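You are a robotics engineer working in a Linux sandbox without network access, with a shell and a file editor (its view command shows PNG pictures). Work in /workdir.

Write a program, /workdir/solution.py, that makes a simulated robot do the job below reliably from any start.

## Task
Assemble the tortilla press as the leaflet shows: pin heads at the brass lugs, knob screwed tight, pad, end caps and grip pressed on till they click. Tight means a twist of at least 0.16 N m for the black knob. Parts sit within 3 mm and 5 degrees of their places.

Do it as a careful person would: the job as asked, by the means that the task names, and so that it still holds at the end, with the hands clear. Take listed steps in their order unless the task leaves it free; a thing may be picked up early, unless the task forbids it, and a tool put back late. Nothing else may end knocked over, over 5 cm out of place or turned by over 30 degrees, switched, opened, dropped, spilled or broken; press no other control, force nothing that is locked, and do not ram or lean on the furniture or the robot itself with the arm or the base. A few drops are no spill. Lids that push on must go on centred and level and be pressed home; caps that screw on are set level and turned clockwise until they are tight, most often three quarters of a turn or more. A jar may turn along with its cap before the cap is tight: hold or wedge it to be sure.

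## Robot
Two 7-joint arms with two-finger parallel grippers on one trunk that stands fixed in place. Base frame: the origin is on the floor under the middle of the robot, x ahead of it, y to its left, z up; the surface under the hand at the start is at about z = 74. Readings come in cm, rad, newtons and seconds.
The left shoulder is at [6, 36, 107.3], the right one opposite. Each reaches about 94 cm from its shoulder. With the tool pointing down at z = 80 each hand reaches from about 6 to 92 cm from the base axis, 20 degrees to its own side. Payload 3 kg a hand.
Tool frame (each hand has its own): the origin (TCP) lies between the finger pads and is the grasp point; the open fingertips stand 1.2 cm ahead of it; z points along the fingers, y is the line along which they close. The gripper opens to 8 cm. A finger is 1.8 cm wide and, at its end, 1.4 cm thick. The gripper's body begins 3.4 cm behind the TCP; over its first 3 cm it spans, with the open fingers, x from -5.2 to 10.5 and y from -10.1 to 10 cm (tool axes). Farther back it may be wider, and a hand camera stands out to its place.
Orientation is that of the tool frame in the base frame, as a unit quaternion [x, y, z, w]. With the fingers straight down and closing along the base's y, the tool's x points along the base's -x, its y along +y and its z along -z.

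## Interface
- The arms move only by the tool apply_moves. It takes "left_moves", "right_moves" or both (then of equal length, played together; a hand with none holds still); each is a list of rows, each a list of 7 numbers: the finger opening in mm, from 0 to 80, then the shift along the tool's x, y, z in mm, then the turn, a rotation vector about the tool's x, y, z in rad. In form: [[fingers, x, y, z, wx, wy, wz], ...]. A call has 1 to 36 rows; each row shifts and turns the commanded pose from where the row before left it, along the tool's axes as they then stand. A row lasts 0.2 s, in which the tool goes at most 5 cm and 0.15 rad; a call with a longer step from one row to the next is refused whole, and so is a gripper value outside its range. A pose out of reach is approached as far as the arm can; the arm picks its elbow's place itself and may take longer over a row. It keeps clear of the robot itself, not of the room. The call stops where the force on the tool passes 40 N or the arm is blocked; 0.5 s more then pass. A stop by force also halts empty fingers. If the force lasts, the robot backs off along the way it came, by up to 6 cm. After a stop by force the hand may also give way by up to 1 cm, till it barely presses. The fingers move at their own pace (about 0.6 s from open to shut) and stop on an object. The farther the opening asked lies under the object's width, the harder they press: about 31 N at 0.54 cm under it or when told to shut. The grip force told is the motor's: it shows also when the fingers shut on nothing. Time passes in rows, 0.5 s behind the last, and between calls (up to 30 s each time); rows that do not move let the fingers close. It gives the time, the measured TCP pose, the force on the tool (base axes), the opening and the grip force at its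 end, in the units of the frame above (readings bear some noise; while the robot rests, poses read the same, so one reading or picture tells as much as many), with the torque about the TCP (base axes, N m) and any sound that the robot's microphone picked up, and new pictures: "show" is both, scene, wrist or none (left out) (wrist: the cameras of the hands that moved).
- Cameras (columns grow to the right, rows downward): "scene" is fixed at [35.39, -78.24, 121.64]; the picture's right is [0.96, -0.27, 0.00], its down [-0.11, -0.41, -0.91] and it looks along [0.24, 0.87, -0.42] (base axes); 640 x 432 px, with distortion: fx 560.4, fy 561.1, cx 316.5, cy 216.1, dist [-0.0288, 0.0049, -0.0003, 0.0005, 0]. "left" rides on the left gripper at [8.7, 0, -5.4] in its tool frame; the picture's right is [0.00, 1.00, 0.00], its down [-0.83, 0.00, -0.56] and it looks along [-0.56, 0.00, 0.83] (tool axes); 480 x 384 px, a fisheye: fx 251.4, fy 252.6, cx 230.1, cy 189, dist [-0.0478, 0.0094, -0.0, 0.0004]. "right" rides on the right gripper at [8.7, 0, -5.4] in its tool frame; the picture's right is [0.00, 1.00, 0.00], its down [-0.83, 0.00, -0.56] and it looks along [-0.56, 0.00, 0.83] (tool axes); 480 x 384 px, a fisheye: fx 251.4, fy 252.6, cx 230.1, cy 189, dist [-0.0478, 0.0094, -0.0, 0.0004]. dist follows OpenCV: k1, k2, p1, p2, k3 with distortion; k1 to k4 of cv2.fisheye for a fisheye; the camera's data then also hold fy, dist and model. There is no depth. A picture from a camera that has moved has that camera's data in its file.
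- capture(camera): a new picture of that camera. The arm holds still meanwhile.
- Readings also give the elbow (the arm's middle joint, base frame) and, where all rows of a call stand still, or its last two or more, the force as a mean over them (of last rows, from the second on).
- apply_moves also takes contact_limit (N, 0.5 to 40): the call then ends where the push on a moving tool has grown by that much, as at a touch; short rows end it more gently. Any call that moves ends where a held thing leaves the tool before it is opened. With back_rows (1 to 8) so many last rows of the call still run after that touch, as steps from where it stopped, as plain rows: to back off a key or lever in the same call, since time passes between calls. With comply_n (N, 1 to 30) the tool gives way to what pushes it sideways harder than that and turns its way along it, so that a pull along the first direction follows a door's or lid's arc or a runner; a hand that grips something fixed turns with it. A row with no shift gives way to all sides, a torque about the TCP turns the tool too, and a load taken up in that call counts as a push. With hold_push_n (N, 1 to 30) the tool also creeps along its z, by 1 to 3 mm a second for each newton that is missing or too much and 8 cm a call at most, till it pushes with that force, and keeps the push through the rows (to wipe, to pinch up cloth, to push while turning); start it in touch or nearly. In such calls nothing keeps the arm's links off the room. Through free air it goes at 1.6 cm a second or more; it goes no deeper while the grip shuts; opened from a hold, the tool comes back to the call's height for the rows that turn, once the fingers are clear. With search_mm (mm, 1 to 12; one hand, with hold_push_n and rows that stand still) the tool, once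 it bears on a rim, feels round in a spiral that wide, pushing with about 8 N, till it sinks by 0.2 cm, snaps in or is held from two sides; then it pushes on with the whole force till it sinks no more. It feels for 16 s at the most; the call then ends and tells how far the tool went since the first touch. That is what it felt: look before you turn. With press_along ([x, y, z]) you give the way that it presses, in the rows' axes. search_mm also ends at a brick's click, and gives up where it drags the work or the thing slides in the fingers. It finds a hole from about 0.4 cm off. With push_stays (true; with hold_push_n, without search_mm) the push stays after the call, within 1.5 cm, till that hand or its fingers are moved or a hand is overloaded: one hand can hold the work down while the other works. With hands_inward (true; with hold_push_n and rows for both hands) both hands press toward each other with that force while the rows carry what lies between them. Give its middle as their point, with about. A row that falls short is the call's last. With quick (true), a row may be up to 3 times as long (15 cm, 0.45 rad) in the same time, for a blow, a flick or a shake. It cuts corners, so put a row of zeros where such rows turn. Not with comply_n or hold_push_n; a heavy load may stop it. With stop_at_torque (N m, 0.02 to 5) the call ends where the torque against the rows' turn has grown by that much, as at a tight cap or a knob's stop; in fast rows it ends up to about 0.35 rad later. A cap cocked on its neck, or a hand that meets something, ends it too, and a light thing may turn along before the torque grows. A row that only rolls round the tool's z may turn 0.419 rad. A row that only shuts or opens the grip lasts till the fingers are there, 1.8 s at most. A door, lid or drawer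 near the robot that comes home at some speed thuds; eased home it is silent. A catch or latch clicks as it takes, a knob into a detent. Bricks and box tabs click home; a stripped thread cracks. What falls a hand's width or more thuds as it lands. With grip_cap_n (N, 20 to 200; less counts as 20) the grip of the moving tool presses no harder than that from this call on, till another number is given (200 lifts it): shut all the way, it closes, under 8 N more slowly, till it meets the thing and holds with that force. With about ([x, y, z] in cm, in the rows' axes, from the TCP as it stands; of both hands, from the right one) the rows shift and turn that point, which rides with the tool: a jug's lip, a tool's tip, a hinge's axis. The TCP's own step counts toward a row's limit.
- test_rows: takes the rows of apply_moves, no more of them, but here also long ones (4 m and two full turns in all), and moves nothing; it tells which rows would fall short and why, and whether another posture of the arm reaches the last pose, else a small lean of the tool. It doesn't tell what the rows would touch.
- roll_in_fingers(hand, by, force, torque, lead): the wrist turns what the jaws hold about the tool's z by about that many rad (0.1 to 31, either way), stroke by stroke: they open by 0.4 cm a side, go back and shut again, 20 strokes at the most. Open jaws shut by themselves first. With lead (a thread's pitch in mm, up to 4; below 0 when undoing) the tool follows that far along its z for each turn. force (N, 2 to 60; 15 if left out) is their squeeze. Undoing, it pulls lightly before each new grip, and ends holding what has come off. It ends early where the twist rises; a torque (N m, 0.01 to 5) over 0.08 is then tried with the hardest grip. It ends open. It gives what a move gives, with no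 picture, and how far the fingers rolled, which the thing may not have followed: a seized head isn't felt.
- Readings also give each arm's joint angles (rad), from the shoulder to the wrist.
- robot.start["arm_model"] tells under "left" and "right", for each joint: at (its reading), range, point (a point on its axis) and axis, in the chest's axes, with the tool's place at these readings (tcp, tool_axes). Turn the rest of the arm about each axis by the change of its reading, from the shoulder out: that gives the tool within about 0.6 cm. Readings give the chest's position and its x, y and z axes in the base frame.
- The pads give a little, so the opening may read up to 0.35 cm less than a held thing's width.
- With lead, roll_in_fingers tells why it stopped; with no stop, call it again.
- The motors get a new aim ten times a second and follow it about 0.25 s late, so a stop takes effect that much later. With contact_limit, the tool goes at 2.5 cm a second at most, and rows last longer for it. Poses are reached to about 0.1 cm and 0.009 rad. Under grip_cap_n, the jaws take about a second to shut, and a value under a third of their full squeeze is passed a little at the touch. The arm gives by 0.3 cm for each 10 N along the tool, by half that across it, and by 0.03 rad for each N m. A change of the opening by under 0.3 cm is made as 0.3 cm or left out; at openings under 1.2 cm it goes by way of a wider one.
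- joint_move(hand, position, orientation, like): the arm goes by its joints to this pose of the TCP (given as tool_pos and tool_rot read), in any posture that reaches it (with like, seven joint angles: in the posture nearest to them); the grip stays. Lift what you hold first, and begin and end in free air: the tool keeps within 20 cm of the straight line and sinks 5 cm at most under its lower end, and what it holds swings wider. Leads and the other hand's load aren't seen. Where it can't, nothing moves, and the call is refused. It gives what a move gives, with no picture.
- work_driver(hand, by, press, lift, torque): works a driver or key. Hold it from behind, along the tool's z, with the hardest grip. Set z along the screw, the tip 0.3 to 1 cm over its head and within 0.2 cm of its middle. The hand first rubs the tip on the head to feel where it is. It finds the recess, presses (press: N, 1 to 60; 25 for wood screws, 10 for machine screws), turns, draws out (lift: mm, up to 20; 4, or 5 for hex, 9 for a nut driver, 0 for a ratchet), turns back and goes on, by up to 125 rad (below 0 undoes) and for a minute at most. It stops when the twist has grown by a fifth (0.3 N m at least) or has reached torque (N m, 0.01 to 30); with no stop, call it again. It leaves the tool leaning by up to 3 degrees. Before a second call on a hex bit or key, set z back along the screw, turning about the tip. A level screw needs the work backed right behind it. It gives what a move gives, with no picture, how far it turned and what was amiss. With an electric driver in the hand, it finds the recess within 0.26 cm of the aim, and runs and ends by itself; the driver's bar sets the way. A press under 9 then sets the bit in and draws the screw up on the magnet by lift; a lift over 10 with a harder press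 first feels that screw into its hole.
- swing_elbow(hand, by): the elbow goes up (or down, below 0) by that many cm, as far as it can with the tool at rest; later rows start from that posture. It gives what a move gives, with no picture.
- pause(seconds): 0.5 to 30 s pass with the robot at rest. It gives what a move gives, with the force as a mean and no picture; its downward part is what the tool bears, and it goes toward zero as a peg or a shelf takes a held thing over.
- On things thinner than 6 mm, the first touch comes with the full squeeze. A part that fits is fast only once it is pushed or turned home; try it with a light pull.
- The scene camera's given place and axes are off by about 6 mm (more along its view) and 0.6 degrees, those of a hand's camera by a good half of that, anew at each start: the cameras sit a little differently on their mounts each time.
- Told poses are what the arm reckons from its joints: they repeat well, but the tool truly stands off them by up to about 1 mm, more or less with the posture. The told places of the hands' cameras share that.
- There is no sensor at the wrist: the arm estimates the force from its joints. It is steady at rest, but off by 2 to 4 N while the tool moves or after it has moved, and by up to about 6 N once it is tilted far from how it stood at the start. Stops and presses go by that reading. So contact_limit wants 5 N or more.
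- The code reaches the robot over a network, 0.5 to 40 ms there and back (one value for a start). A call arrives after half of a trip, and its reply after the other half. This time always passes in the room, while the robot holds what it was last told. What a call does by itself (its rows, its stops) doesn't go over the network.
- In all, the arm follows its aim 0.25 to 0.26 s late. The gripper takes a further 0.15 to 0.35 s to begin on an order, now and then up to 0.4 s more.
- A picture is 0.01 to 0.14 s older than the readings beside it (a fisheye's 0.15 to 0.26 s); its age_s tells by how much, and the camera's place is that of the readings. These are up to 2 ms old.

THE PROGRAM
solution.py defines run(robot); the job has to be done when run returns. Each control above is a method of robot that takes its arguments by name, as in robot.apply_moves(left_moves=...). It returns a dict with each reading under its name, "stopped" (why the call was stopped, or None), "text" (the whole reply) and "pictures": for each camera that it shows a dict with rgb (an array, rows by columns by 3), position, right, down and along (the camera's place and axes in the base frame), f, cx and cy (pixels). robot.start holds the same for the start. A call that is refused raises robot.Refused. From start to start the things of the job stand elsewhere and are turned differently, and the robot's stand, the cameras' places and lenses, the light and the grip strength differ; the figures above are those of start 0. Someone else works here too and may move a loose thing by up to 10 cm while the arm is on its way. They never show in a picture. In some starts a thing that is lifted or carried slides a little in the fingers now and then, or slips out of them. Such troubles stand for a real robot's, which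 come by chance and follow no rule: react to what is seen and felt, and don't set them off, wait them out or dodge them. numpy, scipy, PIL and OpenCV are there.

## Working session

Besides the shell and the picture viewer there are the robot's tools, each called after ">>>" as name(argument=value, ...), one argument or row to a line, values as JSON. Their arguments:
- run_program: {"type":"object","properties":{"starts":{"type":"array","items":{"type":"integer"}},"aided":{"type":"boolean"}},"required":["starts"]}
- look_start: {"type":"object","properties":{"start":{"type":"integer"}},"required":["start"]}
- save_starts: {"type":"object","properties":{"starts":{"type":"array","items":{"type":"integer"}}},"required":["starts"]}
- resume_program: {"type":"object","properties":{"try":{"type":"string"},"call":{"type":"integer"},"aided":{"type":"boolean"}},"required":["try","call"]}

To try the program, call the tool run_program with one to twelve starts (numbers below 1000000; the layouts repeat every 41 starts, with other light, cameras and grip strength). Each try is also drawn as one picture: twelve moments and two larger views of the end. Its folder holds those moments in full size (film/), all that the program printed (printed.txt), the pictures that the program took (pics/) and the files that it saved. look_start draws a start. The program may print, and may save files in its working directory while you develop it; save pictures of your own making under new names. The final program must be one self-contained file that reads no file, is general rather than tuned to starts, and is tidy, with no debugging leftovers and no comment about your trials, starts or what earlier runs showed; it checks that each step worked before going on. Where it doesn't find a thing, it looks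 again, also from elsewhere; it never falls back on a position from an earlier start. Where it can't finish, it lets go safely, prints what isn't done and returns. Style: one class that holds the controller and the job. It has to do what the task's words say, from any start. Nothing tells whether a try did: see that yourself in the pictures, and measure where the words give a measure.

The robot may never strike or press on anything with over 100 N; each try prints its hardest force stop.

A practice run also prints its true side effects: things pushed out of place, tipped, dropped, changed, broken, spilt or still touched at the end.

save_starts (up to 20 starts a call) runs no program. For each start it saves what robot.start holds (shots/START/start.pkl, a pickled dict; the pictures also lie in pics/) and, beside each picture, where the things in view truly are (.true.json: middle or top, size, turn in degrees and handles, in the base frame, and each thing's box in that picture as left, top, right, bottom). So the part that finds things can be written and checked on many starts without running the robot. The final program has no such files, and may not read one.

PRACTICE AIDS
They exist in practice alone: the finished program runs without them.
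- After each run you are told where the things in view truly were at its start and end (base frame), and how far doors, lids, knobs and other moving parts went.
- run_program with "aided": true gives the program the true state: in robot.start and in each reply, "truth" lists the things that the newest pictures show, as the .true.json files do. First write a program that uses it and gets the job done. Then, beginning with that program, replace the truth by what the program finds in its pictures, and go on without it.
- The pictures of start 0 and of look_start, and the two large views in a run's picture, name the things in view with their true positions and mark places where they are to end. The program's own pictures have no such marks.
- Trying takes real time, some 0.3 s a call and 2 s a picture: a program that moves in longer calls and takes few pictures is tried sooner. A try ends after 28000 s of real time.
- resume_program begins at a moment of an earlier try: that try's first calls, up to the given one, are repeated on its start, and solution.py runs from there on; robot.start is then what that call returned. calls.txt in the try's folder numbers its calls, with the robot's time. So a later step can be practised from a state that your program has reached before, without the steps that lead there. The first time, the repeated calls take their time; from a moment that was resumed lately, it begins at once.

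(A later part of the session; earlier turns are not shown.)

```bash
cd /workdir && cat src/c_planning.py
```

```text
# ---------------------------------------------------------------- reach and room

SIDE = {"left": 1, "right": -1}
OTHER = {"left": "right", "right": "left"}
SHOULDER = {hand: np.array([6.0, 36.0 * side, 107.3]) for hand, side in SIDE.items()}
PARK = {hand: shift(38, 36 * side, 103) @ DOWN for hand, side in SIDE.items()}
GAPE = 1.5                               # how much wider than a part the fingers come down on it
TOO_HARD = 10.0                          # the effort of a pose that can't be had
CAMERA_EDGE = [(10.2, -1.5, -4.4), (10.2, 1.5, -4.4)]
PIN_PINCHES = [(shift(2.2, 0, 0.75), 0.7, 1.0), (shift(4.2, 0, 0.95), 0.7, 1.2), (shift(2.3, 0, 0.75) @ turn(Z, 90), 6.8, 1.5),
               *((shift(-0.6, 0, 0.6) @ turn(Z, yaw), 1.7, 1.3) for yaw in (-35, 35))]


def arm_line(hand, tools):
    """From the shoulder to the wrist."""
    return tools[..., :3, 3] - 21 * tools[..., :3, 2] - SHOULDER[hand]


def bearing(hand, tools):
    return azimuth(arm_line(hand, tools))


def wrist_roll(hand, tools):
    """The last joint's turn from the middle of its range. The nearer the wrist is, the steeper the forearm."""
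    line = arm_line(hand, tools) * [1, 1, 0]
    forearm = unit(line) - [0, 0, 1] * (100 - norm(line, axis=-1, keepdims=True)) / 45
    return (azimuth(-(forearm[..., None] * tools[..., :3, :3]).sum(-2)) + 45 * SIDE[hand] + 180) % 360 - 180


def posture(hand, tool):
    """Joint angles to aim at: the elbow up, and never farther out than the shoulder."""
    across, line = -SIDE[hand] * np.radians(bearing(hand, tool)), arm_line(hand, tool)
    swing = max(across, 0) * np.clip((norm(line) - 40) / 15, 0, 1)
    sideways = -SIDE[hand] * np.cross(unit(line), tool[:3, Z])[Z]
    return [swing, 0, across - swing, 2, 1.4 * sideways, 0.6, np.radians(SIDE[hand] * wrist_roll(hand, tool) - 45)]


def berth(hand, tools, others):
    """How far the other wrist stays from this arm, seen from above; below 0 where they cross."""
    own, other = arm_line(hand, tools)[..., :2], arm_line(hand, others)[..., :2]
    way = unit(own)
    aside = SIDE[hand] * (way[..., 1] * other[..., 0] - way[..., 0] * other[..., 1])
    beyond = ((other - own) * way).sum(-1)
    return np.where(beyond > 0, np.hypot(aside, beyond), aside)


def hand_balls(opening):
    """(x, y, z, radius) of balls that stand for the gripper, its camera, its fingers and the wrist."""
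    return np.array([(0, y, -5.9, 2.5) for y in np.linspace(-7.6, 7.6, 5)] + [(-3, 0, -6.6, 2.4), (8.4, 0, -6.3, 2.4)]
                    + [(0, side * (opening / 2 + out), z, 1.1) for side in (-1, 1) for out, z in ((0.7, 0.1), (2.2, -2.2))]
                    + [(0, 0, -14, 5.5), (-8.8, 0, -21, 7)])


def price(*strains):
    """Turns strains, 0 at ease and 1 at a limit, into an effort."""
    strain = np.max(np.broadcast_arrays(0, *strains), axis=0)
    return np.where(strain > 1, TOO_HARD + 2 * strain, strain ** 2)


def effort(hand, tools, board, others=None):
    """How near tool poses come to the arm's limits, to the other arm, to the wall at the board's left and to the
    leaflet, which leans away behind the board."""
    others, wanted = (PARK[OTHER[hand]], 19) if others is None else (others, 24.5)
    reach = norm(arm_line(hand, tools), axis=-1)
    between = np.minimum(berth(hand, tools, others), berth(OTHER[hand], others, tools))
    balls = carry(inv(board) @ tools, hand_balls(0)[:7, :3])
    overhang = (balls[..., X] - 0.45 * balls[..., Z]).max(-1) - BOARD_HALF[X]
    roll = np.abs(wrist_roll(hand, tools))
    outward = np.degrees(np.arcsin((tools[..., :2, 2] * unit(arm_line(hand, tools)[..., :2])).sum(-1)))
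    return price((reach - 72) / 7, (38 - reach) / 8, (outward + 24 - reach) / 18, (roll - 120) / 32, roll / 600,
                 (wanted - between) / 5, (overhang + 2) / 2.5, (balls[..., Y].max(-1) - 53) / 4)


def within_reach(hand, tool):
    """A pose like this upright one that the arm takes with ease."""
    line = tool[:2, 3] - SHOULDER[hand][:2]
    tool = shift(*line * (np.clip(norm(line), 34, 75) / norm(line) - 1)) @ tool
    roll = wrist_roll(hand, tool)
    return tool @ turn(Z, roll - np.clip(roll, -145, 145))


def posts_at(posts, pose):
    """Posts in the parent frame of a pose; the pose may be tipped over."""
    tops = carry(pose, posts[:, [0, 1, 3]])[:, Z] + posts[:, 2] * norm(pose[Z, :2])
    return np.column_stack([carry(pose, posts[:, [0, 1, 3]] * [1, 1, 0.5])[:, :2], posts[:, 2], tops])


def crowding(tools, opening, posts):
    """The effort of keeping the hand clear of posts."""
    balls = hand_balls(opening)
    centres, gaps = carry(tools, balls[:, :3]), np.inf
    for x, y, radius, top in posts:
        aside, above = np.hypot(centres[..., X] - x, centres[..., Y] - y) - radius, centres[..., Z] - top
        gaps = np.minimum(gaps, np.hypot(aside.clip(0), above.clip(0)) + np.maximum(aside, above).clip(None, 0))
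    return price((1.2 - (gaps - balls[:, 3]).min(-1)) / 1.1)


def elbow_room(own, poses, posts):
    """The least gap, seen from above, between a part's posts at these poses and other posts."""
    centres, gaps = carry(poses, own[:, :3] * [1, 1, 0]), np.inf
    for x, y, radius, _ in posts:
        gaps = np.minimum(gaps, np.hypot(centres[..., X] - x, centres[..., Y] - y) - radius)
    return (gaps - own[:, 2]).min(-1)


def inset(board, points):
    """How far points lie inside the board's edge."""
    return (BOARD_HALF - np.abs(carry(inv(board), points)[..., :2])).min(-1)


def on_table(board, point, kind):
    """Whether a kind of part could lie at a point: before the leaflet and, if it is big, on the board."""
    return abs(carry(inv(board), point)[X] + 2) < BOARD_HALF[X] + 3 and inset(board, point) > min(kind.shape.radius - 12, 0)


def rest_of(part):
    """The way to lie flat that is nearest to how a part lies or leans."""
    return max(part.kind.rests, key=lambda rest: rest[Z, :3] @ part.pose[Z, :3])


def right_side_up(part):
    return rest_of(part)[Z, Z] > 0.9


def lies_flat(part, board):
    """Whether a part lies level on the board, well inside its edge."""
    rest = rest_of(part)
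    return (rest[Z, :3] @ part.pose[Z, :3] > 0.995 and abs(part.pose[Z, 3] - BOARD - rest[Z, 3]) < 0.5
            and inset(board, carry(part.pose, part.kind.shape.centre)) > 1.5)


def pinches(part):
    """(hub, width, effort) for the ways to pinch a part, the best first: the fingers close along the hub's y. One
    that is small or lies wrong is pinched by its middle, across or along its top; or askew, or by its top alone."""
    if part.kind.shape.radius > 3 and right_side_up(part):
        found = [(part.kind.grasps[0] @ inv(DOWN), part.kind.width, 0)]
        return found + PIN_PINCHES * (part.name == "pin")
    top, found = part.pose[:3, Z if abs(part.pose[Z, Z]) < 0.7 else Y], []
    for depth, yaw in product((1.7, -0.45), (0, 90, 30, 60, 120, 150)):
        frame = inv(part.pose) @ shift(*carry(part.pose, part.kind.shape.centre)) @ turn(Z, azimuth(top) + yaw)
        corners = carry(inv(frame), part.kind.shape.corners)
        hub = frame @ shift(0.25, 0, max(corners[:, Z].min() + 1.5, corners[:, Z].max() - depth))
        found.append((hub, np.ptp(corners[:, Y]), 0.4 * (yaw > 0) + 0.8 * (depth < 0) + 1.2 * (yaw % 90 > 0)))
    return [(hub, width, extra) for hub, width, extra in found if width < 6]


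def handles(part):
    """The ways to take a part just to move it. Off its middle, or leaning, the hand gets at it in tight places."""
    slides = (0, -1.7, 1.3, -3.6, 2.8) if part.name in ("grip", "lever") else (0, -0.7, 0.4)
    return [SimpleNamespace(grasps=hub @ shift(slide, 0, -0.7) @ turn(Y, lean) @ shift(z=0.7 + abs(lean) / 120) @ FLIPS,
                            width=width, extra=extra + 0.5 * abs(slide) ** 0.5 + abs(lean) / 30)
            for hub, width, extra in pinches(part) for slide, lean in product(slides, (0, -20, 20, -40, 40))]


def stubbing(tools, opening, board):
    """Whether a fingertip, an end of the gripper or its camera would hit the board or the table."""
    ends = np.array([(0.9, opening / 2 + 1.45, 1.2), (3, 10, -3.4)])
    corners = carry(tools, np.vstack([CAMERA_EDGE, *(ends * (x, y, 1) for x, y in product((-1, 1), repeat=2))]))
    return (corners[..., Z] < np.where(inset(board, corners) > -0.2, BOARD, TABLE) + 0.05).any(-1)


def taking(kind, poses, board, posts, frames=UPRIGHT):
    """The efforts [..., hand, grasp] of picking a part up at these poses. The posts are given in frames."""
    tools, opening = poses[..., None, :, :] @ kind.grasps, min(kind.width + GAPE, 8.0)
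    cramped = crowding(inv(frames)[..., None, :, :] @ tools, opening, posts) + price(2 * stubbing(tools, opening, board))
    return np.stack([effort(hand, tools, board) + cramped for hand in SIDE], -2)


def backing(hand, presses, board, others):
    """The efforts [..., stop] of standing behind the press while the other hand pushes from the poses others."""
    return effort(hand, presses[..., None, :, :] @ BACKSTOPS, board, others) + np.abs(BACKSTOPS[:, Y, Z])


def seating(step, presses, board):
    """The efforts [..., hand, grasp] of doing a step on the press at these poses."""
    backs = BEHIND_HEAD if step.name == "cap" else 0, step.entry + 1.5
    ends = [presses[..., None, :, :] @ (step.seat @ shift(*-step.way * back) @ step.kind.grasps) for back in backs]
    efforts = []
    for hand in SIDE:
        efforts.append(np.maximum(*(effort(hand, tools, board) for tools in ends)))
        if step.name == "grip":
            efforts[-1] += backing(OTHER[hand], presses, board, ends[0][..., :1, :, :]).min(-1, keepdims=True)
    return np.stack(efforts, -2) + (0 if step.kind.even else 0.3 * np.arange(len(step.kind.grasps)))


def pairing(kind, take, seat):
    """The efforts [..., hand, grasp] of taking a part and seating it with that same hold."""
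    return take + (seat.min(-1, keepdims=True) if kind.even else seat)


def job_effort(presses, board, loose, done):
    """The effort of the steps that aren't done, with the base at these poses; a part may be put down on the way
    and taken anew."""
    own = np.vstack([KINDS["base"].posts] + [posts_at(step.kind.posts, step.seat) for step in STEPS if step.way[Z]])
    total, waiting = 0.0, list(loose)
    for step in STEPS[done:]:
        seat = seating(step, presses, board)
        part = next((part for part in waiting if part.name == step.name), None)
        if part is None:
            total += seat.min((-1, -2))
            continue
        waiting = [other for other in waiting if other is not part]
        take = taking(step.kind, level(part.pose, BOARD + step.kind.rests[0][Z, 3]), board, own, presses)
        handover = 4.0 if step.name == "lid" else 1.2
        total += np.minimum(pairing(step.kind, take, seat).min((-1, -2)), take.min((-1, -2)) + seat.min((-1, -2)) + handover)
    return total


def plan_drag(press, board, loose, posts, done):
    """The best way to move the base, if any is worth it: a hand lifts a free pair of lugs a little, swings the base
    about the far foot, pulls or pushes it along and swings it again. Gives the hand, its grasp and the poses.
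    These end early in a long pull, as the lugs creep in the fingers."""
    angles, lengths, own = np.arange(7) * 15, np.arange(9) * 2.0, KINDS["base"].posts
    pulls = np.array([[shift(sign * length) for length in lengths] for sign in (1, -1)])
    least, plan = job_effort(press, board, loose, done), None
    bother = 2.5 if least < TOO_HARD else 0.2
    for lug in [SHORT] * (done == 0) + [TALL] * (done <= 6):
        foot = shift(-lug[X, 3])
        swings = np.array([[foot @ turn(Z, sign * angle) @ inv(foot) for angle in angles] for sign in (1, -1)])
        poses = press @ swings[:, :, None, None, None, None] @ pulls[:, :, None, None] @ swings
        _, first, _, pull, _, second = np.indices(poses.shape[:-2])
        footing, room = inset(board, (poses @ foot)[..., :3, 3]), elbow_room(own, poses, posts)
        barred = (room < min(2.0, room.flat[0] - 0.1)) | (footing < np.where(first + second, 1.0, min(1.0, footing.flat[0])))
        standing = ~barred & (inset(board, carry(poses, [(-LUG, 0, 0), (LUG, 0, 0)])).min(-1) > 1.5)
        totals = np.full(barred.shape, np.inf)
        totals[standing] = job_effort(poses[standing], board, loose, done) + (bother + 0.08 * (first + pull + second))[standing]
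        for hand, grasp in product(SIDE, shift(lug[X, 3], 0, lug[Z, 3] - 1.85) @ FLIPS):
            efforts = effort(hand, poses @ grasp, board) + TOO_HARD * barred
            worst = np.maximum(np.maximum(np.maximum.accumulate(efforts[:, :, :1, :1, :1, :1], 1),
                                          np.maximum.accumulate(efforts[..., :1, :1], 3)), np.maximum.accumulate(efforts, 5))
            costs = np.where(worst < TOO_HARD, totals + worst, np.inf)
            if costs.min() < least:
                a, i, b, j, c, k = np.unravel_index(costs.argmin(), costs.shape)
                path = [*poses[a, :i, 0, 0, 0, 0], *poses[a, i, b, :j, 0, 0], *poses[a, i, b, j, c, :k + 1]]
                least, plan = costs.min(), (hand, grasp, path if j < 4 else path[:i + 4])
    return plan
```

```bash
cd /workdir && sed -n 1,380p src/d_job.py
```

```text
# ---------------------------------------------------------------- the robot at work

TRIES = 16                               # how often a step is begun before the job is given up
SQUEEZED = 7.35                          # the fingers' opening over a pin's head and its clicked cap
PIN_AIMS = (0, 0), (2, 0), (-1.5, 0), (4, 0), (1, 1.5), (1, -1.5), (6, 0)       # how far a pin may droop and swerve
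CAP_AIMS = (0, 0.11), (0, 0.18), (0, 0.04), (0.08, 0.11), (-0.08, 0.11)     # beside and over the pin's axis
GRIP_AIMS = (0, 0), (0, 0.25), (0, -0.25), (0.25, 0), (-0.25, 0)


class PressAssembly:
    """Moves the arms, keeps track of the parts and does the job."""

    def __init__(self, robot):
        self.robot, self.reading = robot, robot.start
        self.aim = {hand: self.tool(hand) for hand in SIDE}
        self.fingers = dict.fromkeys(SIDE, 8.0)
        self.mount = {hand: fit_mount(self.reading["pictures"][hand], self.tool(hand), hand) for hand in SIDE}
        self.board = self.press = self.held = None
        self.loose, self.fitted, self.cradles = [], [], []
        self.clicks = 0

    # ------------------------------------------------------------ moving

    def tool(self, hand):
        turned = Rotation.from_quat(self.reading[f"{hand}_tool_rot"]).as_rotvec()
        return twist(np.r_[self.reading[f"{hand}_tool_pos"], turned])

    def opening(self, hand):
        return self.reading[f"{hand}_opening"]

    def holds(self, hand):
        return self.held is not None and self.held.hand == hand

    def command(self, control, **arguments):
        try:
            self.reading = getattr(self.robot, control)(**arguments)
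        except self.robot.Refused as refusal:
            raise RuntimeError("the robot refused a move") from refusal
        self.clicks += "snap" in self.reading["text"]

    def take_note(self, hand, aim, may_touch=False):
        """Keeps track of the commanded pose after a move, and raises what went wrong in it."""
        lag, stop = untwist(inv(aim) @ self.tool(hand)), self.reading["stopped"]
        on_aim = not stop and norm(lag[:3]) < 0.15 and norm(lag[3:]) < 0.01
        self.aim[hand] = aim @ twist(0.3 * lag) if on_aim else self.tool(hand)
        if "left the tool" in self.reading["text"]:
            self.lose_hold()
            raise RuntimeError("a part slipped out of the fingers")
        if "out of reach" in self.reading["text"] or (stop and not may_touch):
            raise RuntimeError(f"the {hand} arm was held up")
        return bool(stop)

    def drive(self, hand, path, pace=4.5, **options):
        """Moves the tool through poses, at most pace cm a row. Tells whether it ended at a touch."""
        poses = [self.aim[hand]]
        for goal in path:
            start, way = poses[-1], untwist(inv(poses[-1]) @ goal)
            count = int(max(norm(way[:3]) / pace, norm(way[3:]) / 0.12)) + 1
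            poses += [start @ twist(way * (k + 1) / count) for k in range(count)]
        for first in range(0, len(poses) - 1, 36):
            leg = poses[first:first + 37]
            rows = [np.r_[self.fingers[hand], untwist(inv(a) @ b)] for a, b in zip(leg, leg[1:])]
            rows = np.round(rows * np.repeat([10, 1], [4, 3]), 6).tolist()
            self.command("apply_moves", **{f"{hand}_moves": rows}, **options)
            if self.take_note(hand, leg[-1], may_touch=bool(options)):
                return True
        return False

    def set_fingers(self, hand, opening):
        self.fingers[hand] = min(opening, 8.0)
        self.drive(hand, [self.aim[hand]] * 2)
        return self.opening(hand)

    def home_in(self, hand, goal):
        """Works off what friction in the joints leaves of a move."""
        self.drive(hand, [goal], 1.0)
        for _ in range(4):
            if norm((self.tool(hand) - goal)[:3, 3]) > 0.07:
                self.aim[hand] = self.tool(hand)
                self.drive(hand, [goal])

    def travel(self, hand, goal, alone=True):
        """Goes to a pose over the top of all things. Long ways are taken by the joints, which keeps the elbow in."""
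        if alone and apart(self.aim[OTHER[hand]], PARK[OTHER[hand]]) > 2:
            self.travel(OTHER[hand], PARK[OTHER[hand]], alone=False)
        start = self.aim[hand]
        load = carry(self.held.hold, self.held.part.kind.shape.corners) if self.holds(hand) else [(0, 0, 1.5)]
        far = apart(start, goal) > 12 or norm(untwist(inv(start) @ goal)[3:]) > 0.5
        hang = max(-(np.vstack([load, CAMERA_EDGE]) @ pose[Z, :3]).min() + 8 * (1 + pose[Z, Z]) for pose in (start, goal))
        height = BOARD + 9.6 + 2 * far + hang
        up, over = (shift(z=max(height - pose[Z, 3], 0)) @ pose for pose in (start, goal))
        if far:
            self.drive(hand, [up], 3.0)
            self.command("joint_move", hand=hand, position=over[:3, 3].tolist(), like=posture(hand, over),
                         orientation=Rotation.from_matrix(over[:3, :3]).as_quat().tolist())
            self.take_note(hand, over)
        self.drive(hand, [goal] if far else [up, over, goal], 3.0)

    def rise(self, hand):
        self.drive(hand, [shift(z=4) @ self.aim[hand]], 1.2)

    def easiest(self, tools, opening):
        """The hand, and the index among these tool poses, that is the least trouble."""
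        efforts = np.array([effort(hand, tools, self.board) for hand in SIDE]) + crowding(tools, opening, self.posts())
        which, index = np.unravel_index(efforts.argmin(), efforts.shape)
        return list(SIDE)[which], index

    # ------------------------------------------------------------ looking

    def bodies(self, but=None):
        """The shapes and poses of the known things that aren't in a hand."""
        return [(part.kind.shape, part.pose) for part in [self.press, *self.loose] if part and part is not but]

    def posts(self, but=None):
        parts = [part for part in [self.press, *self.loose] if part and part is not but]
        return np.vstack([np.zeros((0, 4)), *(posts_at(part.kind.posts, part.pose) for part in parts), *self.cradles])

    def view(self, hand):
        picture, tool = self.reading["pictures"][hand], self.tool(hand)
        if self.opening(hand) > 7.95 and self.mount[hand].share < 0.75:
            self.mount[hand] = max(self.mount[hand], fit_mount(picture, tool, hand), key=lambda fit: fit.share)
        return make_view(picture, tool @ self.mount[hand].pose, [(finger_shape(self.opening(hand)), tool)], hand)

    def look(self, hand):
        """A picture with the arm at rest. It also tells how a held part now sits in the fingers."""
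        self.drive(hand, [self.aim[hand]] * 3, show="wrist")
        view = self.view(hand)
        if self.holds(hand):
            self.sense_hold(view)
            view.screens.append((self.held.part.kind.shape, self.tool(hand) @ self.held.hold))
        return view

    def sense_hold(self, view):
        """A held part may sink between the fingers, or tilt."""
        tool, shape, others = self.tool(view.hand), self.held.part.kind.shape, self.bodies()
        tilted = [tool @ turn(Y, pitch) @ self.held.hold for pitch in range(-12, 13, 2)]
        slid = search([view], shape, tilted, lattice(1.2, 0.06, tool[:3, [Z]].T), others)
        fit = refit([view], shape, tool @ self.held.hold, slid[:2], HELD, tool, others)
        self.held.sure = fit.share > GLIMPSED and abs(self.opening(view.hand) - self.held.part.kind.width) < 0.15
        if fit.share > SEEN:
            self.held.hold = inv(tool) @ fit.pose

    def look_from(self, hand, tool):
        if not self.holds(hand):
            self.fingers[hand] = 8.0
        self.travel(hand, within_reach(hand, tool))
        return self.look(hand)

    def look_around(self, pose, height):
        """Two pictures of a place from a height over the board, along and against its x axis."""
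        hand = self.held.hand if self.held else "left" if pose[Y, 3] > 0 else "right"
        roll = wrist_roll(hand, self.aim[hand])
        tools = sorted(level(pose, BOARD + height) @ FLIPS, key=lambda tool: abs(wrist_roll(hand, tool) - roll))
        return [self.look_from(hand, tool) for tool in tools]

    def sightings(self, kind, views, frame, half, height, masks):
        """The spots at a height over the table where the views show a kind of part's colour: their strength,
        their place and the two nearest views of one hand."""
        frame = level(frame, height + min(carry(kind.rests[0], kind.shape.centre)[Z], 2.4))
        for strength, point in spots(views, kind, frame, half, 0.25 if kind.shape.radius < 8 else 0.45, masks):
            showing = sorted((view for view in views if in_frame(view, project(view, UPRIGHT, point))),
                             key=lambda view: norm(view.camera[:3, 3] - point))
            if strength > 0.4 and showing and on_table(self.board, point, kind):
                yield min(strength, 1.3), point, [view for view in showing if view.hand == showing[0].hand][:2]

    def find(self, kind, views, frame, half, count=1, but=None):
        """Up to count fits of a kind of part within half of a frame, the surest first. A part that doesn't plainly
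        lie flat may have fallen onto the press, or lean on something."""
        others, found = self.bodies(but), []
        for strength, point, nearest in islice(self.sightings(kind, views, frame, half, BOARD, others), count + 2):
            grounds = [BOARD] * int(inset(self.board, point) > -1.5) + [TABLE] * int(inset(self.board, point) < 1.5)
            fit = max((settle(nearest, kind, point, ground, others) for ground in grounds), key=lambda fit: fit.evidence)
            if fit.share > (SEEN if kind.shape.radius < 8 else GLIMPSED):
                found.append((fit.share * strength, fit))
        if self.press and self.press is not but and sum(fit.share > PLAIN for _, fit in found) < count:
            masks = [(LUGS, self.press.pose), *others[1:]] + [
                (part.kind.shape, self.press.pose @ part.place) for part in self.fitted[1:]]
            near = (sighting for sighting in self.sightings(kind, views, frame, half, BOARD + 3, masks)
                    if min(elbow_room(np.zeros((1, 4)), shift(*sighting[1]), self.posts(but)),
                           abs(inset(self.board, sighting[1]))) < kind.shape.radius)
            for strength, point, nearest in islice(near, count + 1):
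                fit = prop_up(nearest, kind.shape, settle(nearest[:1], kind, point, BOARD + 3, others).pose, others)
                if fit.share > SEEN:
                    found.append((0.8 * fit.share * strength, fit))
        fits = []
        for _, fit in sorted(found, key=lambda pair: -pair[0]):
            if all(norm(carry(fit.pose - other.pose, kind.shape.centre)) > 1.5 for other in fits):
                fits.append(fit)
        return fits[:count]

    def find_board(self):
        """Finds the board in the first pictures, or else from other places."""
        views = [self.view(hand) for hand in SIDE]
        guesses = [shift(60, 0, BOARD) @ shift(*move) @ turn(Z, yaw) for move in lattice(24, 8) for yaw in range(-8, 9, 2)]
        for ahead in (42, 58, None):
            likely = search(views, SLAB, guesses, lattice(4, 0.5))[:20]
            fit = max((refine(views, SLAB, pose, LYING) for pose in likely), key=lambda fit: fit.evidence)
            if fit.share > SEEN:
                self.board = level(fit.pose, BOARD)
                return views
            if ahead:
                views += [self.look_from(hand, shift(ahead, 18 * side, 106) @ DOWN) for hand, side in SIDE.items()]
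        raise RuntimeError("the board is nowhere to be seen")

    def survey(self, views=()):
        """Finds the press and the parts still to be fitted; while any is missing it looks from more places."""
        views, wanted = list(views), [step.name for step in STEPS[len(self.fitted) + bool(self.held):]]
        names = sorted(set(wanted), key=lambda name: (-np.prod(KINDS[name].outline), name))
        for ahead, yaw in ((-10, 0), (2, 0), (-4, 80), (-4, -80)):
            views += [self.look_from(hand, self.board @ shift(ahead, aside, 19) @ turn(Z, yaw) @ DOWN)
                      for hand, aside in (("left", 3), ("left", 29), ("right", -22))]
            self.loose, press = [], self.press_kind()
            for fit in self.find(press, views, self.board, BOARD_HALF + 10, but=self.press):
                self.press = SimpleNamespace(name="press", kind=press, pose=fit.pose)
            for name in names:
                fits = self.find(KINDS[name], views, self.board, BOARD_HALF + 10, wanted.count(name))
                self.loose += [SimpleNamespace(name=name, kind=KINDS[name], pose=fit.pose) for fit in fits]
            if self.press and len(self.loose) == len(wanted):
                return
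        if not self.press:
            raise RuntimeError("the base is nowhere to be seen")

    def track(self, part, views):
        """Refits a loose part that is about where it was."""
        shape, others = part.kind.shape, self.bodies(part)
        fit = refit(views, shape, part.pose, [hunt(views, shape, part.pose, others)], LYING, others=others)
        if fit.share < SEEN:
            raise RuntimeError(f"the {part.name} isn't where it was")
        part.pose = fit.pose

    def locate(self, part):
        """Takes a close look at a loose part, following it if it has been moved."""
        for _ in range(3):
            middle = shift(*carry(part.pose, part.kind.shape.centre) - part.pose[:3, 3]) @ part.pose
            views = self.look_around(middle, 10 + part.kind.shape.radius / 2)
            fits = self.find(part.kind, views, middle, (14, 14), but=part)
            if not fits:
                break
            part.pose = fits[0].pose
            if norm(carry(part.pose, part.kind.shape.centre)[:2] - middle[:2, 3]) < 2.5:
                return views
        self.survey()
        raise RuntimeError(f"the {part.name} had to be searched for")

    # ------------------------------------------------------------ the press so far

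    def press_kind(self):
        """The base with all that is fitted to it, as one kind of part."""
        parts = [(KINDS["base"], UPRIGHT)] + [(part.kind, part.step.seat) for part in self.fitted]
        solids = [carry(place, solid) for of, place in parts for solid in of.shape.solids]
        posts = np.vstack([posts_at(of.posts, place) for of, place in parts])
        return kind(make_shape(solids, KINDS["base"].shape.rings), RED if self.fitted else STEEL, (16, 16), posts,
                    [(0, 0, 0)])

    def seat(self, step):
        """Where a step's part belongs in the base's frame, given how its host now lies."""
        host = next((part for part in self.fitted if part.name == step.host), None)
        return host.place @ inv(host.step.seat) @ step.seat if host else step.seat

    def misfit(self, part):
        """A fitted part's shift and turn from its seat, in its own axes."""
        return untwist(inv(self.seat(part.step)) @ part.place)

    def track_press(self, views, *names):
        """Refits the base by its lugs, and then the named ones of the parts that have some play."""
        press, whole = self.press, self.press.kind.shape
        others = [(DISC, press.pose)] + [(part.kind.shape, press.pose @ part.place) for part in self.fitted]
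        rivals = [hunt(views, whole, press.pose, self.bodies(press)), hunt(views, LUGS, press.pose, others)]
        fit = refit(views, LUGS, press.pose, rivals, STANDING, others=others)
        if fit.share > SEEN:
            press.pose = fit.pose
        elif judge(views, whole, press.pose).share < 0.5:
            raise RuntimeError("the press isn't where it was")
        for part in self.fitted:
            if part.name in names:
                self.measure(part, views)

    def measure(self, part, views):
        """Refits a fitted part, which may have swung about its hinge or stand off its seat. Tells whether it shows."""
        seat, shape, hinge = self.press.pose @ self.seat(part.step), part.kind.shape, self.press.pose @ part.step.joint
        others = [(KINDS["base"].shape, self.press.pose)] + [
            (other.kind.shape, self.press.pose @ other.place) for other in self.fitted if other is not part]
        if part.name in PLAY:
            swung = [hinge @ turn(Z, yaw) @ inv(hinge) @ seat for yaw in np.arange(-4, 4.1, 0.5)]
            rivals = search(views, shape, swung, lattice(2.0, 0.1, seat[:3, [X]].T), others)
            fit = refit(views, shape, seat, rivals[:1], SWINGING, hinge, others, margin=0.97)
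        else:
            pose, way = self.press.pose @ part.place, part.step.way
            drawn = [seat @ shift(*-way * back) for back in np.arange(0.15 if part.name == "pin" else -0.5, 2.2, 0.5)]
            rivals = search(views, shape, drawn, lattice(0.25, 0.05, (seat[:3, :3] * (0.55 + 0.45 * np.abs(way))).T), others)
            fit = refit(views, shape, pose, rivals[:3], [*0.06 + 0.17 * np.abs(way), 1, 1, 1], pose, others)
        if fit.share > SHOWING:
            self.move_fitted(part, inv(self.press.pose) @ fit.pose)
        return fit.share > SHOWING

    def move_fitted(self, part, place):
        """Notes a new place of a fitted part, which takes along what sits on it."""
        moved = place @ inv(part.place)
        for other in self.fitted:
            if other is part or other.step.host == part.name:
                other.place = moved @ other.place

    def inspect(self, part):
        """Looks at the press from both sides and refits it. Tells whether a fitted part shows on it."""
        views = self.look_around(self.press.pose @ shift(part.step.joint[X, 3] / 2) @ turn(Z, 90), 16)
        self.track_press(views, *PLAY.keys() - {part.name})
        return self.measure(part, views)

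    # ------------------------------------------------------------ handling

    def close_on(self, hand, tool, width):
        """Comes down from over a grasp and shuts the fingers on something so wide."""
        self.home_in(hand, tool @ shift(z=-3))
        if self.drive(hand, [tool], 0.4, contact_limit=9) and norm((self.tool(hand) - tool)[:3, 3]) > 0.4:
            raise RuntimeError("the fingers met something on the way down")
        if abs(self.set_fingers(hand, 0) - width) > 0.27:
            raise RuntimeError("the fingers didn't close on the part")

    def grasp(self, hand, part, grasp, width):
        """Takes hold of a part after a last look at it. Gives its pose in the tool's frame."""
        self.fingers[hand] = min(width + GAPE, 8.0)
        self.travel(hand, part.pose @ grasp @ shift(z=-7.5))
        self.track(part, [self.look(hand)])
        self.close_on(hand, part.pose @ grasp, width)
        slack = untwist(inv(self.tool(hand)) @ part.pose @ grasp) * [1, 0, 1, 0, 1, 0]
        return twist(slack) @ inv(grasp)

    def pick(self, hand, part, kind, index):
        hold = self.grasp(hand, part, kind.grasps[index], kind.width)
        self.held = SimpleNamespace(part=part, hand=hand, hold=hold, sure=True)
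        self.loose = [other for other in self.loose if other is not part]
        self.rise(hand)

    def lose_hold(self):
        """Notes that the held part is loose again, about where the hand is."""
        if self.held:
            self.held.part.pose = self.tool(self.held.hand) @ self.held.hold
            self.loose.insert(0, self.held.part)
            self.held = None

    def let_go(self, hand, gap=0.9):
        """Opens the fingers and lifts them clear; if they still cling to something, it wriggles them free."""
        if self.holds(hand):
            self.lose_hold()
        low = self.aim[hand]
        for _ in range(3):
            self.set_fingers(hand, self.opening(hand) + gap)
            if not self.drive(hand, [low @ shift(z=-3.5)], 0.4, contact_limit=7):
                return
            self.drive(hand, [low, low @ turn(Z, 4), low @ turn(Z, -4), low], 0.4)
        raise RuntimeError("the fingers cling to a part")

    def put_down(self, pose):
        """Sets the held part down on the board, turned as in pose."""
        hand, held = self.held.hand, self.held
        pose = shift(z=BOARD - carry(pose, held.part.kind.shape.corners)[:, Z].min()) @ pose
        self.travel(hand, shift(z=3) @ pose @ inv(held.hold))
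        self.look(hand)
        self.drive(hand, [shift(z=-0.3) @ pose @ inv(held.hold)], 0.2, contact_limit=6)
        self.let_go(hand)

    def free_places(self, part):
        """Poses of a part all over the board, and the effort that crowding and distance add to each."""
        lying = shift(z=-carry(rest_of(part), part.kind.shape.corners)[:, Z].min()) @ rest_of(part)
        frames = np.array([self.board @ shift(u, v) for u in range(-14, 13, 2) for v in range(-34, 35, 2)])
        frames = (frames[:, None] @ np.array([turn(Z, yaw) for yaw in range(0, 360, 20)])).reshape(-1, 4, 4)
        own = posts_at(part.kind.posts, lying)
        room = elbow_room(own, frames, self.posts(part))
        edge = (inset(self.board, carry(frames, own[:, :3] * [0.25, 0.25, 0])) - own[:, 2]).min(-1)
        efforts = price((4 - room) / 2.5, (4 - edge) / 3.5) + norm(frames[:, :2, 3] - part.pose[:2, 3], axis=1) / 100
        return (frames @ lying)[efforts < TOO_HARD], efforts[efforts < TOO_HARD]

    def move_aside(self, part, sequel):
        """Carries a part to the free place from which the sequel, a function of its pose, is easiest."""
        (places, efforts), posts = self.free_places(part), self.posts(part)
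        ways = sorted(handles(part), key=lambda way: way.extra + taking(way, part.pose, self.board, posts).min())[:6]
        totals = np.array([way.extra + sum(taking(way, poses, self.board, posts) for poses in (part.pose, places))
                           for way in ways]) + (efforts + sequel(places))[:, None, None]
```

```bash
cd /workdir && sed -n 381,745p src/d_job.py
```

```text
        if not totals.size or totals.min() > TOO_HARD:
            self.place_base()
            raise RuntimeError(f"no hand can take the {part.name} where it lies")
        way, place, which, index = np.unravel_index(totals.argmin(), totals.shape)
        self.pick(list(SIDE)[which], part, ways[way], index)
        self.put_down(places[place])

    def set_aside(self):
        """Puts the held part down on a free place."""
        held = self.held
        places, efforts = self.free_places(held.part)
        tools = places @ inv(held.hold)
        efforts += effort(held.hand, tools, self.board) + crowding(tools, 5.0, self.posts())
        self.put_down(places[efforts.argmin()])

    def tip_over(self, part):
        """Gives a part that lies wrong a quarter turn: the hand takes it leaning one way and sets it down leaning
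        the other. It first brings it to a place where the arm can lean so without turning its forearm."""
        hub, width, _ = pinches(part)[0]
        leaning = SimpleNamespace(grasps=hub @ shift(z=0.2) @ np.array([turn(Y, 45), turn(Y, -27)]) @ DOWN, width=width)

        def tipping(poses):
            skew = np.stack([heading(poses @ hub) - bearing(hand, poses @ hub @ DOWN) for hand in SIDE], -1)
            return taking(leaning, poses, self.board, self.posts(part)).sum(-1) + price(np.abs(np.sin(np.radians(skew))) / 0.5)
        if not lies_flat(part, self.board) or tipping(part.pose).min() > TOO_HARD:
            self.move_aside(part, lambda poses: tipping(poses).min(-1) * 3)
        else:
            self.pick(list(SIDE)[tipping(part.pose).argmin()], part, leaning, 0)
            self.put_down(part.pose @ leaning.grasps[1] @ inv(leaning.grasps[0]))

    def roll_over(self, lever):
        """Rolls the lever onto its next face by twisting its round end, which has to stand out over the board's edge."""
        hub = shift(-9.4) @ turn(X, -90 * np.sign(lever.pose[Z, Y]))
        ends = np.array([turn(X, -24), shift(z=0.33) @ turn(X, 31)])
        twisting = SimpleNamespace(grasps=hub @ ends @ shift(z=0.3) @ DOWN, width=1.1)

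        def rolling(poses):
            return taking(twisting, poses, self.board, self.posts(lever)).sum(-1)
        if not lies_flat(lever, self.board) or rolling(lever.pose).min() > TOO_HARD:
            self.move_aside(lever, lambda poses: rolling(poses @ shift(0.8)).min(-1))
        else:
            hand = list(SIDE)[rolling(lever.pose).argmin()]
            self.grasp(hand, lever, twisting.grasps[0], twisting.width)
            self.drive(hand, [lever.pose @ twisting.grasps[1]], contact_limit=15)
            self.let_go(hand, 1.9)

    def take(self, step):
        """Ends holding a step's part in a way that lets the hand fit it."""
        kind = step.kind
        if step.name in PLAY or seating(step, self.press.pose, self.board).min() > TOO_HARD:
            self.place_base()
        seat = seating(step, self.press.pose, self.board)

        def direct(poses):
            return pairing(kind, taking(kind, poses, self.board, self.posts(part)), seat - seat.min())
        for _ in range(7):
            if all(part.name != step.name for part in self.loose):
                self.survey()
            part = next((part for part in self.loose if part.name == step.name), None)
            if part is None:
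                raise RuntimeError(f"the {step.name} is nowhere to be seen")
            self.locate(part)
            if not right_side_up(part):
                (self.roll_over if part.name == "lever" else self.tip_over)(part)
            elif direct(part.pose).min() > TOO_HARD:
                self.move_aside(part, lambda poses: direct(poses).min((-1, -2)))
            else:
                which, index = np.unravel_index(direct(part.pose).argmin(), seat.shape)
                self.pick(list(SIDE)[which], part, kind, index)
                if kind.even:
                    self.held.hold = self.held.hold @ kind.grasps[index] @ inv(kind.grasps[seat[which].argmin()])
                return
        raise RuntimeError(f"the {step.name} can't be brought into a fit position")

    def place_base(self):
        """Drags the base to where both arms can reach all of its joints."""
        for _ in range(7):
            plan = plan_drag(self.press.pose, self.board, self.loose, self.posts(self.press), len(self.fitted))
            if plan is None:
                return
            hand, grasp, poses = plan
            before = self.press.pose
            self.grasp(hand, self.press, grasp, 2 * LUG_SIDE)
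            path = [shift(z=0.25) @ self.press.pose @ inv(before) @ pose @ grasp for pose in poses]
            snagged = self.drive(hand, path, 0.8, contact_limit=25)
            self.drive(hand, [shift(z=-0.25) @ self.aim[hand]], 0.2, contact_limit=15)
            self.press.pose = level(self.tool(hand) @ inv(grasp), BOARD)
            self.let_go(hand, 2.0)
            self.track_press(self.locate(self.press))
            if snagged:
                self.survey()

    # ------------------------------------------------------------ fitting

    def seat_tool(self, step, back):
        """The tool's pose that puts the held part back cm short of its seat."""
        return self.press.pose @ self.seat(step) @ shift(*-step.way * back) @ inv(self.held.hold)

    def short_by(self, step):
        part = self.tool(self.held.hand) @ self.held.hold
        return -(inv(self.press.pose @ self.seat(step)) @ part)[:3, 3] @ step.way

    def line_up(self, step):
        """Brings the held part before its joint, looking at both from above and from close by."""
        hand = self.held.hand
        joint = carry(self.press.pose, step.joint[:3, 3])
        over = shift(*joint[:2], max(joint[Z] + 8, BOARD + 12.5)) @ turn(Z, heading(self.seat_tool(step, 0) @ DOWN)) @ DOWN
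        over, aside = (self.seat_tool(step, 7) @ shift(6), 16) if step.name == "lid" else (over, 5)
        tool = min((within_reach(hand, over @ shift(y=side * aside)) for side in (-1, 1)),
                   key=lambda tool: apart(tool, self.press.pose) - 2 * apart(tool, over) + effort(hand, tool, self.board)
                   + tool[X, 3] / 4)
        views = [self.look_from(hand, tool)]
        self.track_press(views, step.host)
        self.travel(hand, shift(z=3.5) @ self.seat_tool(step, step.entry + 1.2))
        if self.drive(hand, [self.seat_tool(step, step.entry + 1.2)], 0.5, contact_limit=9):
            raise RuntimeError(f"the {step.name} met something on its way")
        self.track_press([*views, self.look(hand)], step.host)
        if not self.held.sure:
            raise RuntimeError(f"the {step.name} has shifted in the fingers")
        self.home_in(hand, self.seat_tool(step, step.entry + 0.3))

    def lower(self, step):
        """Lowers the lid or the lever between its lugs, swaying it so that it finds the gap."""
        hand, backs = self.held.hand, np.linspace(step.entry + 0.2, step.entry - 0.6, 33)
        path = [self.seat_tool(step, back) @ shift(y=0.2 * np.sin(k * np.pi / 4)) for k, back in enumerate(backs)]
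        self.drive(hand, path)
        for _ in range(3):
            self.drive(hand, [self.seat_tool(step, -0.5)], 0.12, contact_limit=7)
            if not 0.2 < self.short_by(step) < step.entry - 0.8:
                return

    def push_on(self, step):
        """Presses the pad onto the rib, or the knob onto its stud, feeling for the way in."""
        hand = self.held.hand
        self.drive(hand, [self.aim[hand]] * 3, hold_push_n=28 if step.name == "pad" else 8, search_mm=3)

    def slide_in(self, step):
        """Pushes a pin or the grip along its axis in stages, till it meets something."""
        hand = self.held.hand
        for back in [*np.arange(self.short_by(step) - 1.3, 0.8, -1.5), -0.1]:
            if self.drive(hand, [self.seat_tool(step, back)], 0.12, contact_limit=6):
                return

    def thread_pin(self, step):
        """Slides a pin through the lugs. Where it catches, the hand backs off and tilts it a little. A last look
        makes sure that it went in and didn't just push the press away."""
        hand, head = self.held.hand, self.held.hold @ shift(-1)
        for droop, swerve in PIN_AIMS:
            self.held.hold = head @ turn(Y, droop) @ turn(Z, swerve) @ shift(1)
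            self.drive(hand, [self.seat_tool(step, min(self.short_by(step), step.entry) + 0.3)], 0.3)
            self.slide_in(step)
            if self.short_by(step) < 0.4:
                self.track_press([self.look(hand)])
            if self.short_by(step) < 0.4:
                return

    def slip_on(self, step):
        """Slips a cap onto its pin. One that catches on the tip only pushes the loose pin back; then the cap's own
        back pushes the pin home again, and the hand aims a little differently."""
        hand, pin = self.held.hand, self.fitted[-1]
        for aside, up in CAP_AIMS:
            aim = shift(0, aside, -up)
            self.home_in(hand, self.seat_tool(step, step.entry + 0.3) @ aim)
            self.drive(hand, [self.seat_tool(step, -0.33) @ aim], 0.12, contact_limit=6)
            if self.measure(pin, [self.look(hand)]) and self.short_by(step) - self.misfit(pin)[X] < 0.15:
                return
            before, behind = (self.seat_tool(step, back) for back in (step.entry + 1, BEHIND_HEAD))
            self.drive(hand, [before, shift(z=3.5) @ before, shift(z=3.5) @ behind], 1.0)
            self.drive(hand, [behind, behind @ shift(-2.3)], 0.2, contact_limit=6)
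            self.drive(hand, [behind], 0.5)
            self.line_up(step)
        raise RuntimeError("the cap keeps missing its pin")

    def press_grip(self, step):
        """Slides the grip on and presses it till it clicks, while the other hand backs the press."""
        hand, hold, clicks = self.held.hand, self.held.hold, self.clicks
        for aside, up in GRIP_AIMS:
            self.held.hold = hold @ shift(0, aside, -up)
            self.home_in(hand, self.seat_tool(step, step.entry + 0.3))
            self.slide_in(step)
            if self.short_by(step) < step.entry - 1:
                break
        else:
            self.held.hold = hold
            return
        helper = OTHER[hand]
        stop = self.press.pose @ BACKSTOPS[backing(helper, self.press.pose, self.board, self.tool(hand)).argmin()]
        clear = shift(*self.press.pose[:3, X] * 0.7) @ stop
        self.fingers[helper] = 1.5
        self.travel(helper, shift(z=4) @ clear, alone=False)
        self.drive(helper, [clear, shift(*self.press.pose[:3, X] * -0.4) @ stop], 0.2, contact_limit=6)
        for back in np.arange(self.short_by(step) - 0.5, -3.5, -0.25):
            if self.clicks > clicks or norm(self.reading[f"{hand}_contact_force"]) > 36:
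                break
            self.drive(hand, [self.seat_tool(step, back)], 0.1, contact_limit=40)
        self.drive(helper, [clear, shift(z=5) @ clear], 1.0)

    def fit(self, step):
        """Puts the held part on its seat; backs off if it doesn't get there."""
        self.line_up(step)
        hand, part, clicks = self.held.hand, self.held.part, self.clicks
        try:
            {"lid": self.lower, "lever": self.lower, "pin": self.thread_pin, "cap": self.slip_on,
             "pad": self.push_on, "knob": self.push_on, "grip": self.press_grip}[step.name](step)
            part.fast = self.clicks > clicks
            if not part.fast and (step.name in ("pad", "grip") or self.short_by(step) > 0.4):
                raise RuntimeError(f"the {step.name} didn't go home")
        except RuntimeError:
            if self.held and -2.5 < self.short_by(step) < step.entry + 1:
                self.drive(hand, [self.seat_tool(step, step.entry + 1.2)], 0.4)
            raise
        self.held, part.step, part.place = None, step, self.seat(step)
        self.fitted.append(part)
        self.press.kind = self.press_kind()
        self.let_go(hand, 0.7)

    def reach_for(self, part, grasps, opening):
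        """Brings the best hand over a fitted part and refits that. Gives the hand and its grasp."""
        hand, index = self.easiest(self.press.pose @ part.place @ grasps, opening)
        self.fingers[hand] = opening
        self.travel(hand, self.press.pose @ part.place @ grasps[index] @ shift(z=-7.5))
        views = [self.look(hand)]
        self.track_press(views, part.step.host)
        for seen in self.fitted[-2:] if part.name == "cap" else [part]:
            self.measure(seen, views)
        return hand, grasps[index]

    def set_right(self, part):
        """Pinches the lid or the lever where it belongs, which centres it, and slides it along its length."""
        hand, grasp = self.reach_for(part, shift(*PLAY[part.name]) @ FLIPS, part.kind.width + 2.4)
        seat, along = self.press.pose @ part.step.seat, self.misfit(part)[X]
        self.close_on(hand, seat @ shift(along) @ grasp, part.kind.width)
        self.drive(hand, [seat @ grasp], 0.1, contact_limit=9)
        self.move_fitted(part, part.step.seat)
        self.let_go(hand)

    def crooked(self, part):
        """Whether the lid or the lever has swung aside, or lies so that its pin would miss it."""
        if part.name not in PLAY:
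            return False
        off = carry(part.place, PLAY[part.name]) - carry(part.step.seat, PLAY[part.name])
        return np.hypot(off[X] * (1.15 if part is self.fitted[-1] else 0.6), off[Y]) > 0.14

    def straighten(self):
        """Brings the lid and the lever back onto the base's centre line."""
        for part in self.fitted:
            for _ in range(4):
                if self.crooked(part):
                    self.set_right(part)
                    self.inspect(part)

    def click_cap(self, cap):
        """Squeezes the pin's head and the cap together between the fingers."""
        pin, clicks = self.fitted[-2], self.clicks
        hand, grasp = self.reach_for(cap, inv(cap.step.seat) @ cap.step.joint @ shift(0, 0.6, 0.2) @ FLIPS, 8.0)
        middle = (carry(pin.place, (-1.1, 0, 0))[Y] + carry(cap.place, (-0.9, 0, 0))[Y]) / 2
        tool = self.press.pose @ shift(y=middle - 0.6) @ cap.step.seat @ grasp
        self.home_in(hand, tool @ shift(z=-2.3))
        if self.drive(hand, [tool], 0.15, contact_limit=6):
            raise RuntimeError("a finger landed on the pin's head or on the cap")
        squeezed = self.set_fingers(hand, 0)
        cap.fast = self.clicks > clicks or abs(squeezed - SQUEEZED) < 0.12
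        self.let_go(hand)

    def screw_knob(self, knob):
        """Rolls the knob down its stud until the twist shows that it is tight."""
        hand, grasp = self.reach_for(knob, knob.kind.grasps, knob.kind.width + GAPE)
        tool = self.press.pose @ knob.place @ grasp
        self.close_on(hand, tool, knob.kind.width)
        for _ in range(9):
            self.command("roll_in_fingers", hand=hand, by=9, force=20, torque=0.25, lead=1)
            self.aim[hand], self.fingers[hand] = self.tool(hand), self.opening(hand)
            knob.fast = "rose to the torque" in self.reading["text"]
            if knob.fast:
                break
            self.drive(hand, [shift(z=(self.tool(hand) - tool)[Z, 3]) @ tool])
        self.rise(hand)

    def secure(self, part):
        """Checks the part that was fitted last, and makes it fast."""
        if not self.inspect(part) and not part.fast and part.name != "pin":
            part.pose = self.press.pose @ self.fitted.pop().place
            self.loose.insert(0, part)
            self.press.kind = self.press_kind()
            raise RuntimeError(f"the {part.name} isn't on its seat")
        if part.name in ("cap", "knob") and not part.fast:
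            (self.click_cap if part.name == "cap" else self.screw_knob)(part)
            self.inspect(part)
            if not part.fast or (part.name == "knob" and self.misfit(part)[Z] > -0.15):
                part.fast = False
                raise RuntimeError(f"the {part.name} isn't fast")
        self.straighten()

    def do_step(self, index):
        if len(self.fitted) <= index:
            if not self.held:
                self.straighten()
                self.take(STEPS[index])
            self.fit(STEPS[index])
        self.secure(self.fitted[index])

    # ------------------------------------------------------------ the job

    def clear_hands(self):
        """Frees the hands that hold no part and lifts both clear."""
        for hand in SIDE:
            low = self.aim[hand][Z, 3] < BOARD + 10
            if self.holds(hand) and self.opening(hand) > 0.8:
                self.drive(hand, [shift(z=4 * low) @ self.aim[hand]], 1.2)
            elif low or self.fingers[hand] == 0:
                self.let_go(hand, 0.9 if self.fingers[hand] == 0 else 0.4)

    def recover(self, attempt):
        """After a setback: looks where the press now is. A part in hand is put down if it blocks the view, sits
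        badly or has failed again and again, or if the press has to be seen to first."""
        before = self.press.pose
        if self.held and (self.held.part.name == "lid" or not self.held.sure or attempt % 3 == 0):
            self.set_aside()
        self.track_press(self.locate(self.press), *PLAY)
        if self.held and (apart(before, self.press.pose) > 3 or self.crooked(self.fitted[-1])):
            self.set_aside()

    def persist(self, action, *arguments):
        for attempt in range(TRIES):
            try:
                if attempt:
                    self.clear_hands()
                if attempt and self.press:
                    with suppress(RuntimeError):
                        self.recover(attempt)
                return action(*arguments)
            except RuntimeError:
                if attempt == TRIES - 1:
                    raise

    def withdraw(self):
        """Puts down what is held and takes both hands away."""
        self.clear_hands()
        if self.held:
            self.set_aside()
        for hand in SIDE:
            self.travel(hand, PARK[hand], alone=False)

    def run(self):
        done = 0
        try:
            self.persist(self.survey, self.find_board())
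            self.cradles = [posts_at(CRADLE, part.pose) for part in self.loose if part.name == "pin"]
            for done in range(len(STEPS)):
                self.persist(self.do_step, done)
            print("The press is assembled.")
        except RuntimeError as setback:
            print(f"Stopped, as {setback}. Not done: {', '.join(step.name for step in STEPS[done:])}.")
        for _ in range(3):
            try:
                return self.withdraw()
            except RuntimeError as setback:
                print(f"The hands aren't clear yet, as {setback}.")


def run(robot):
    PressAssembly(robot).run()
```

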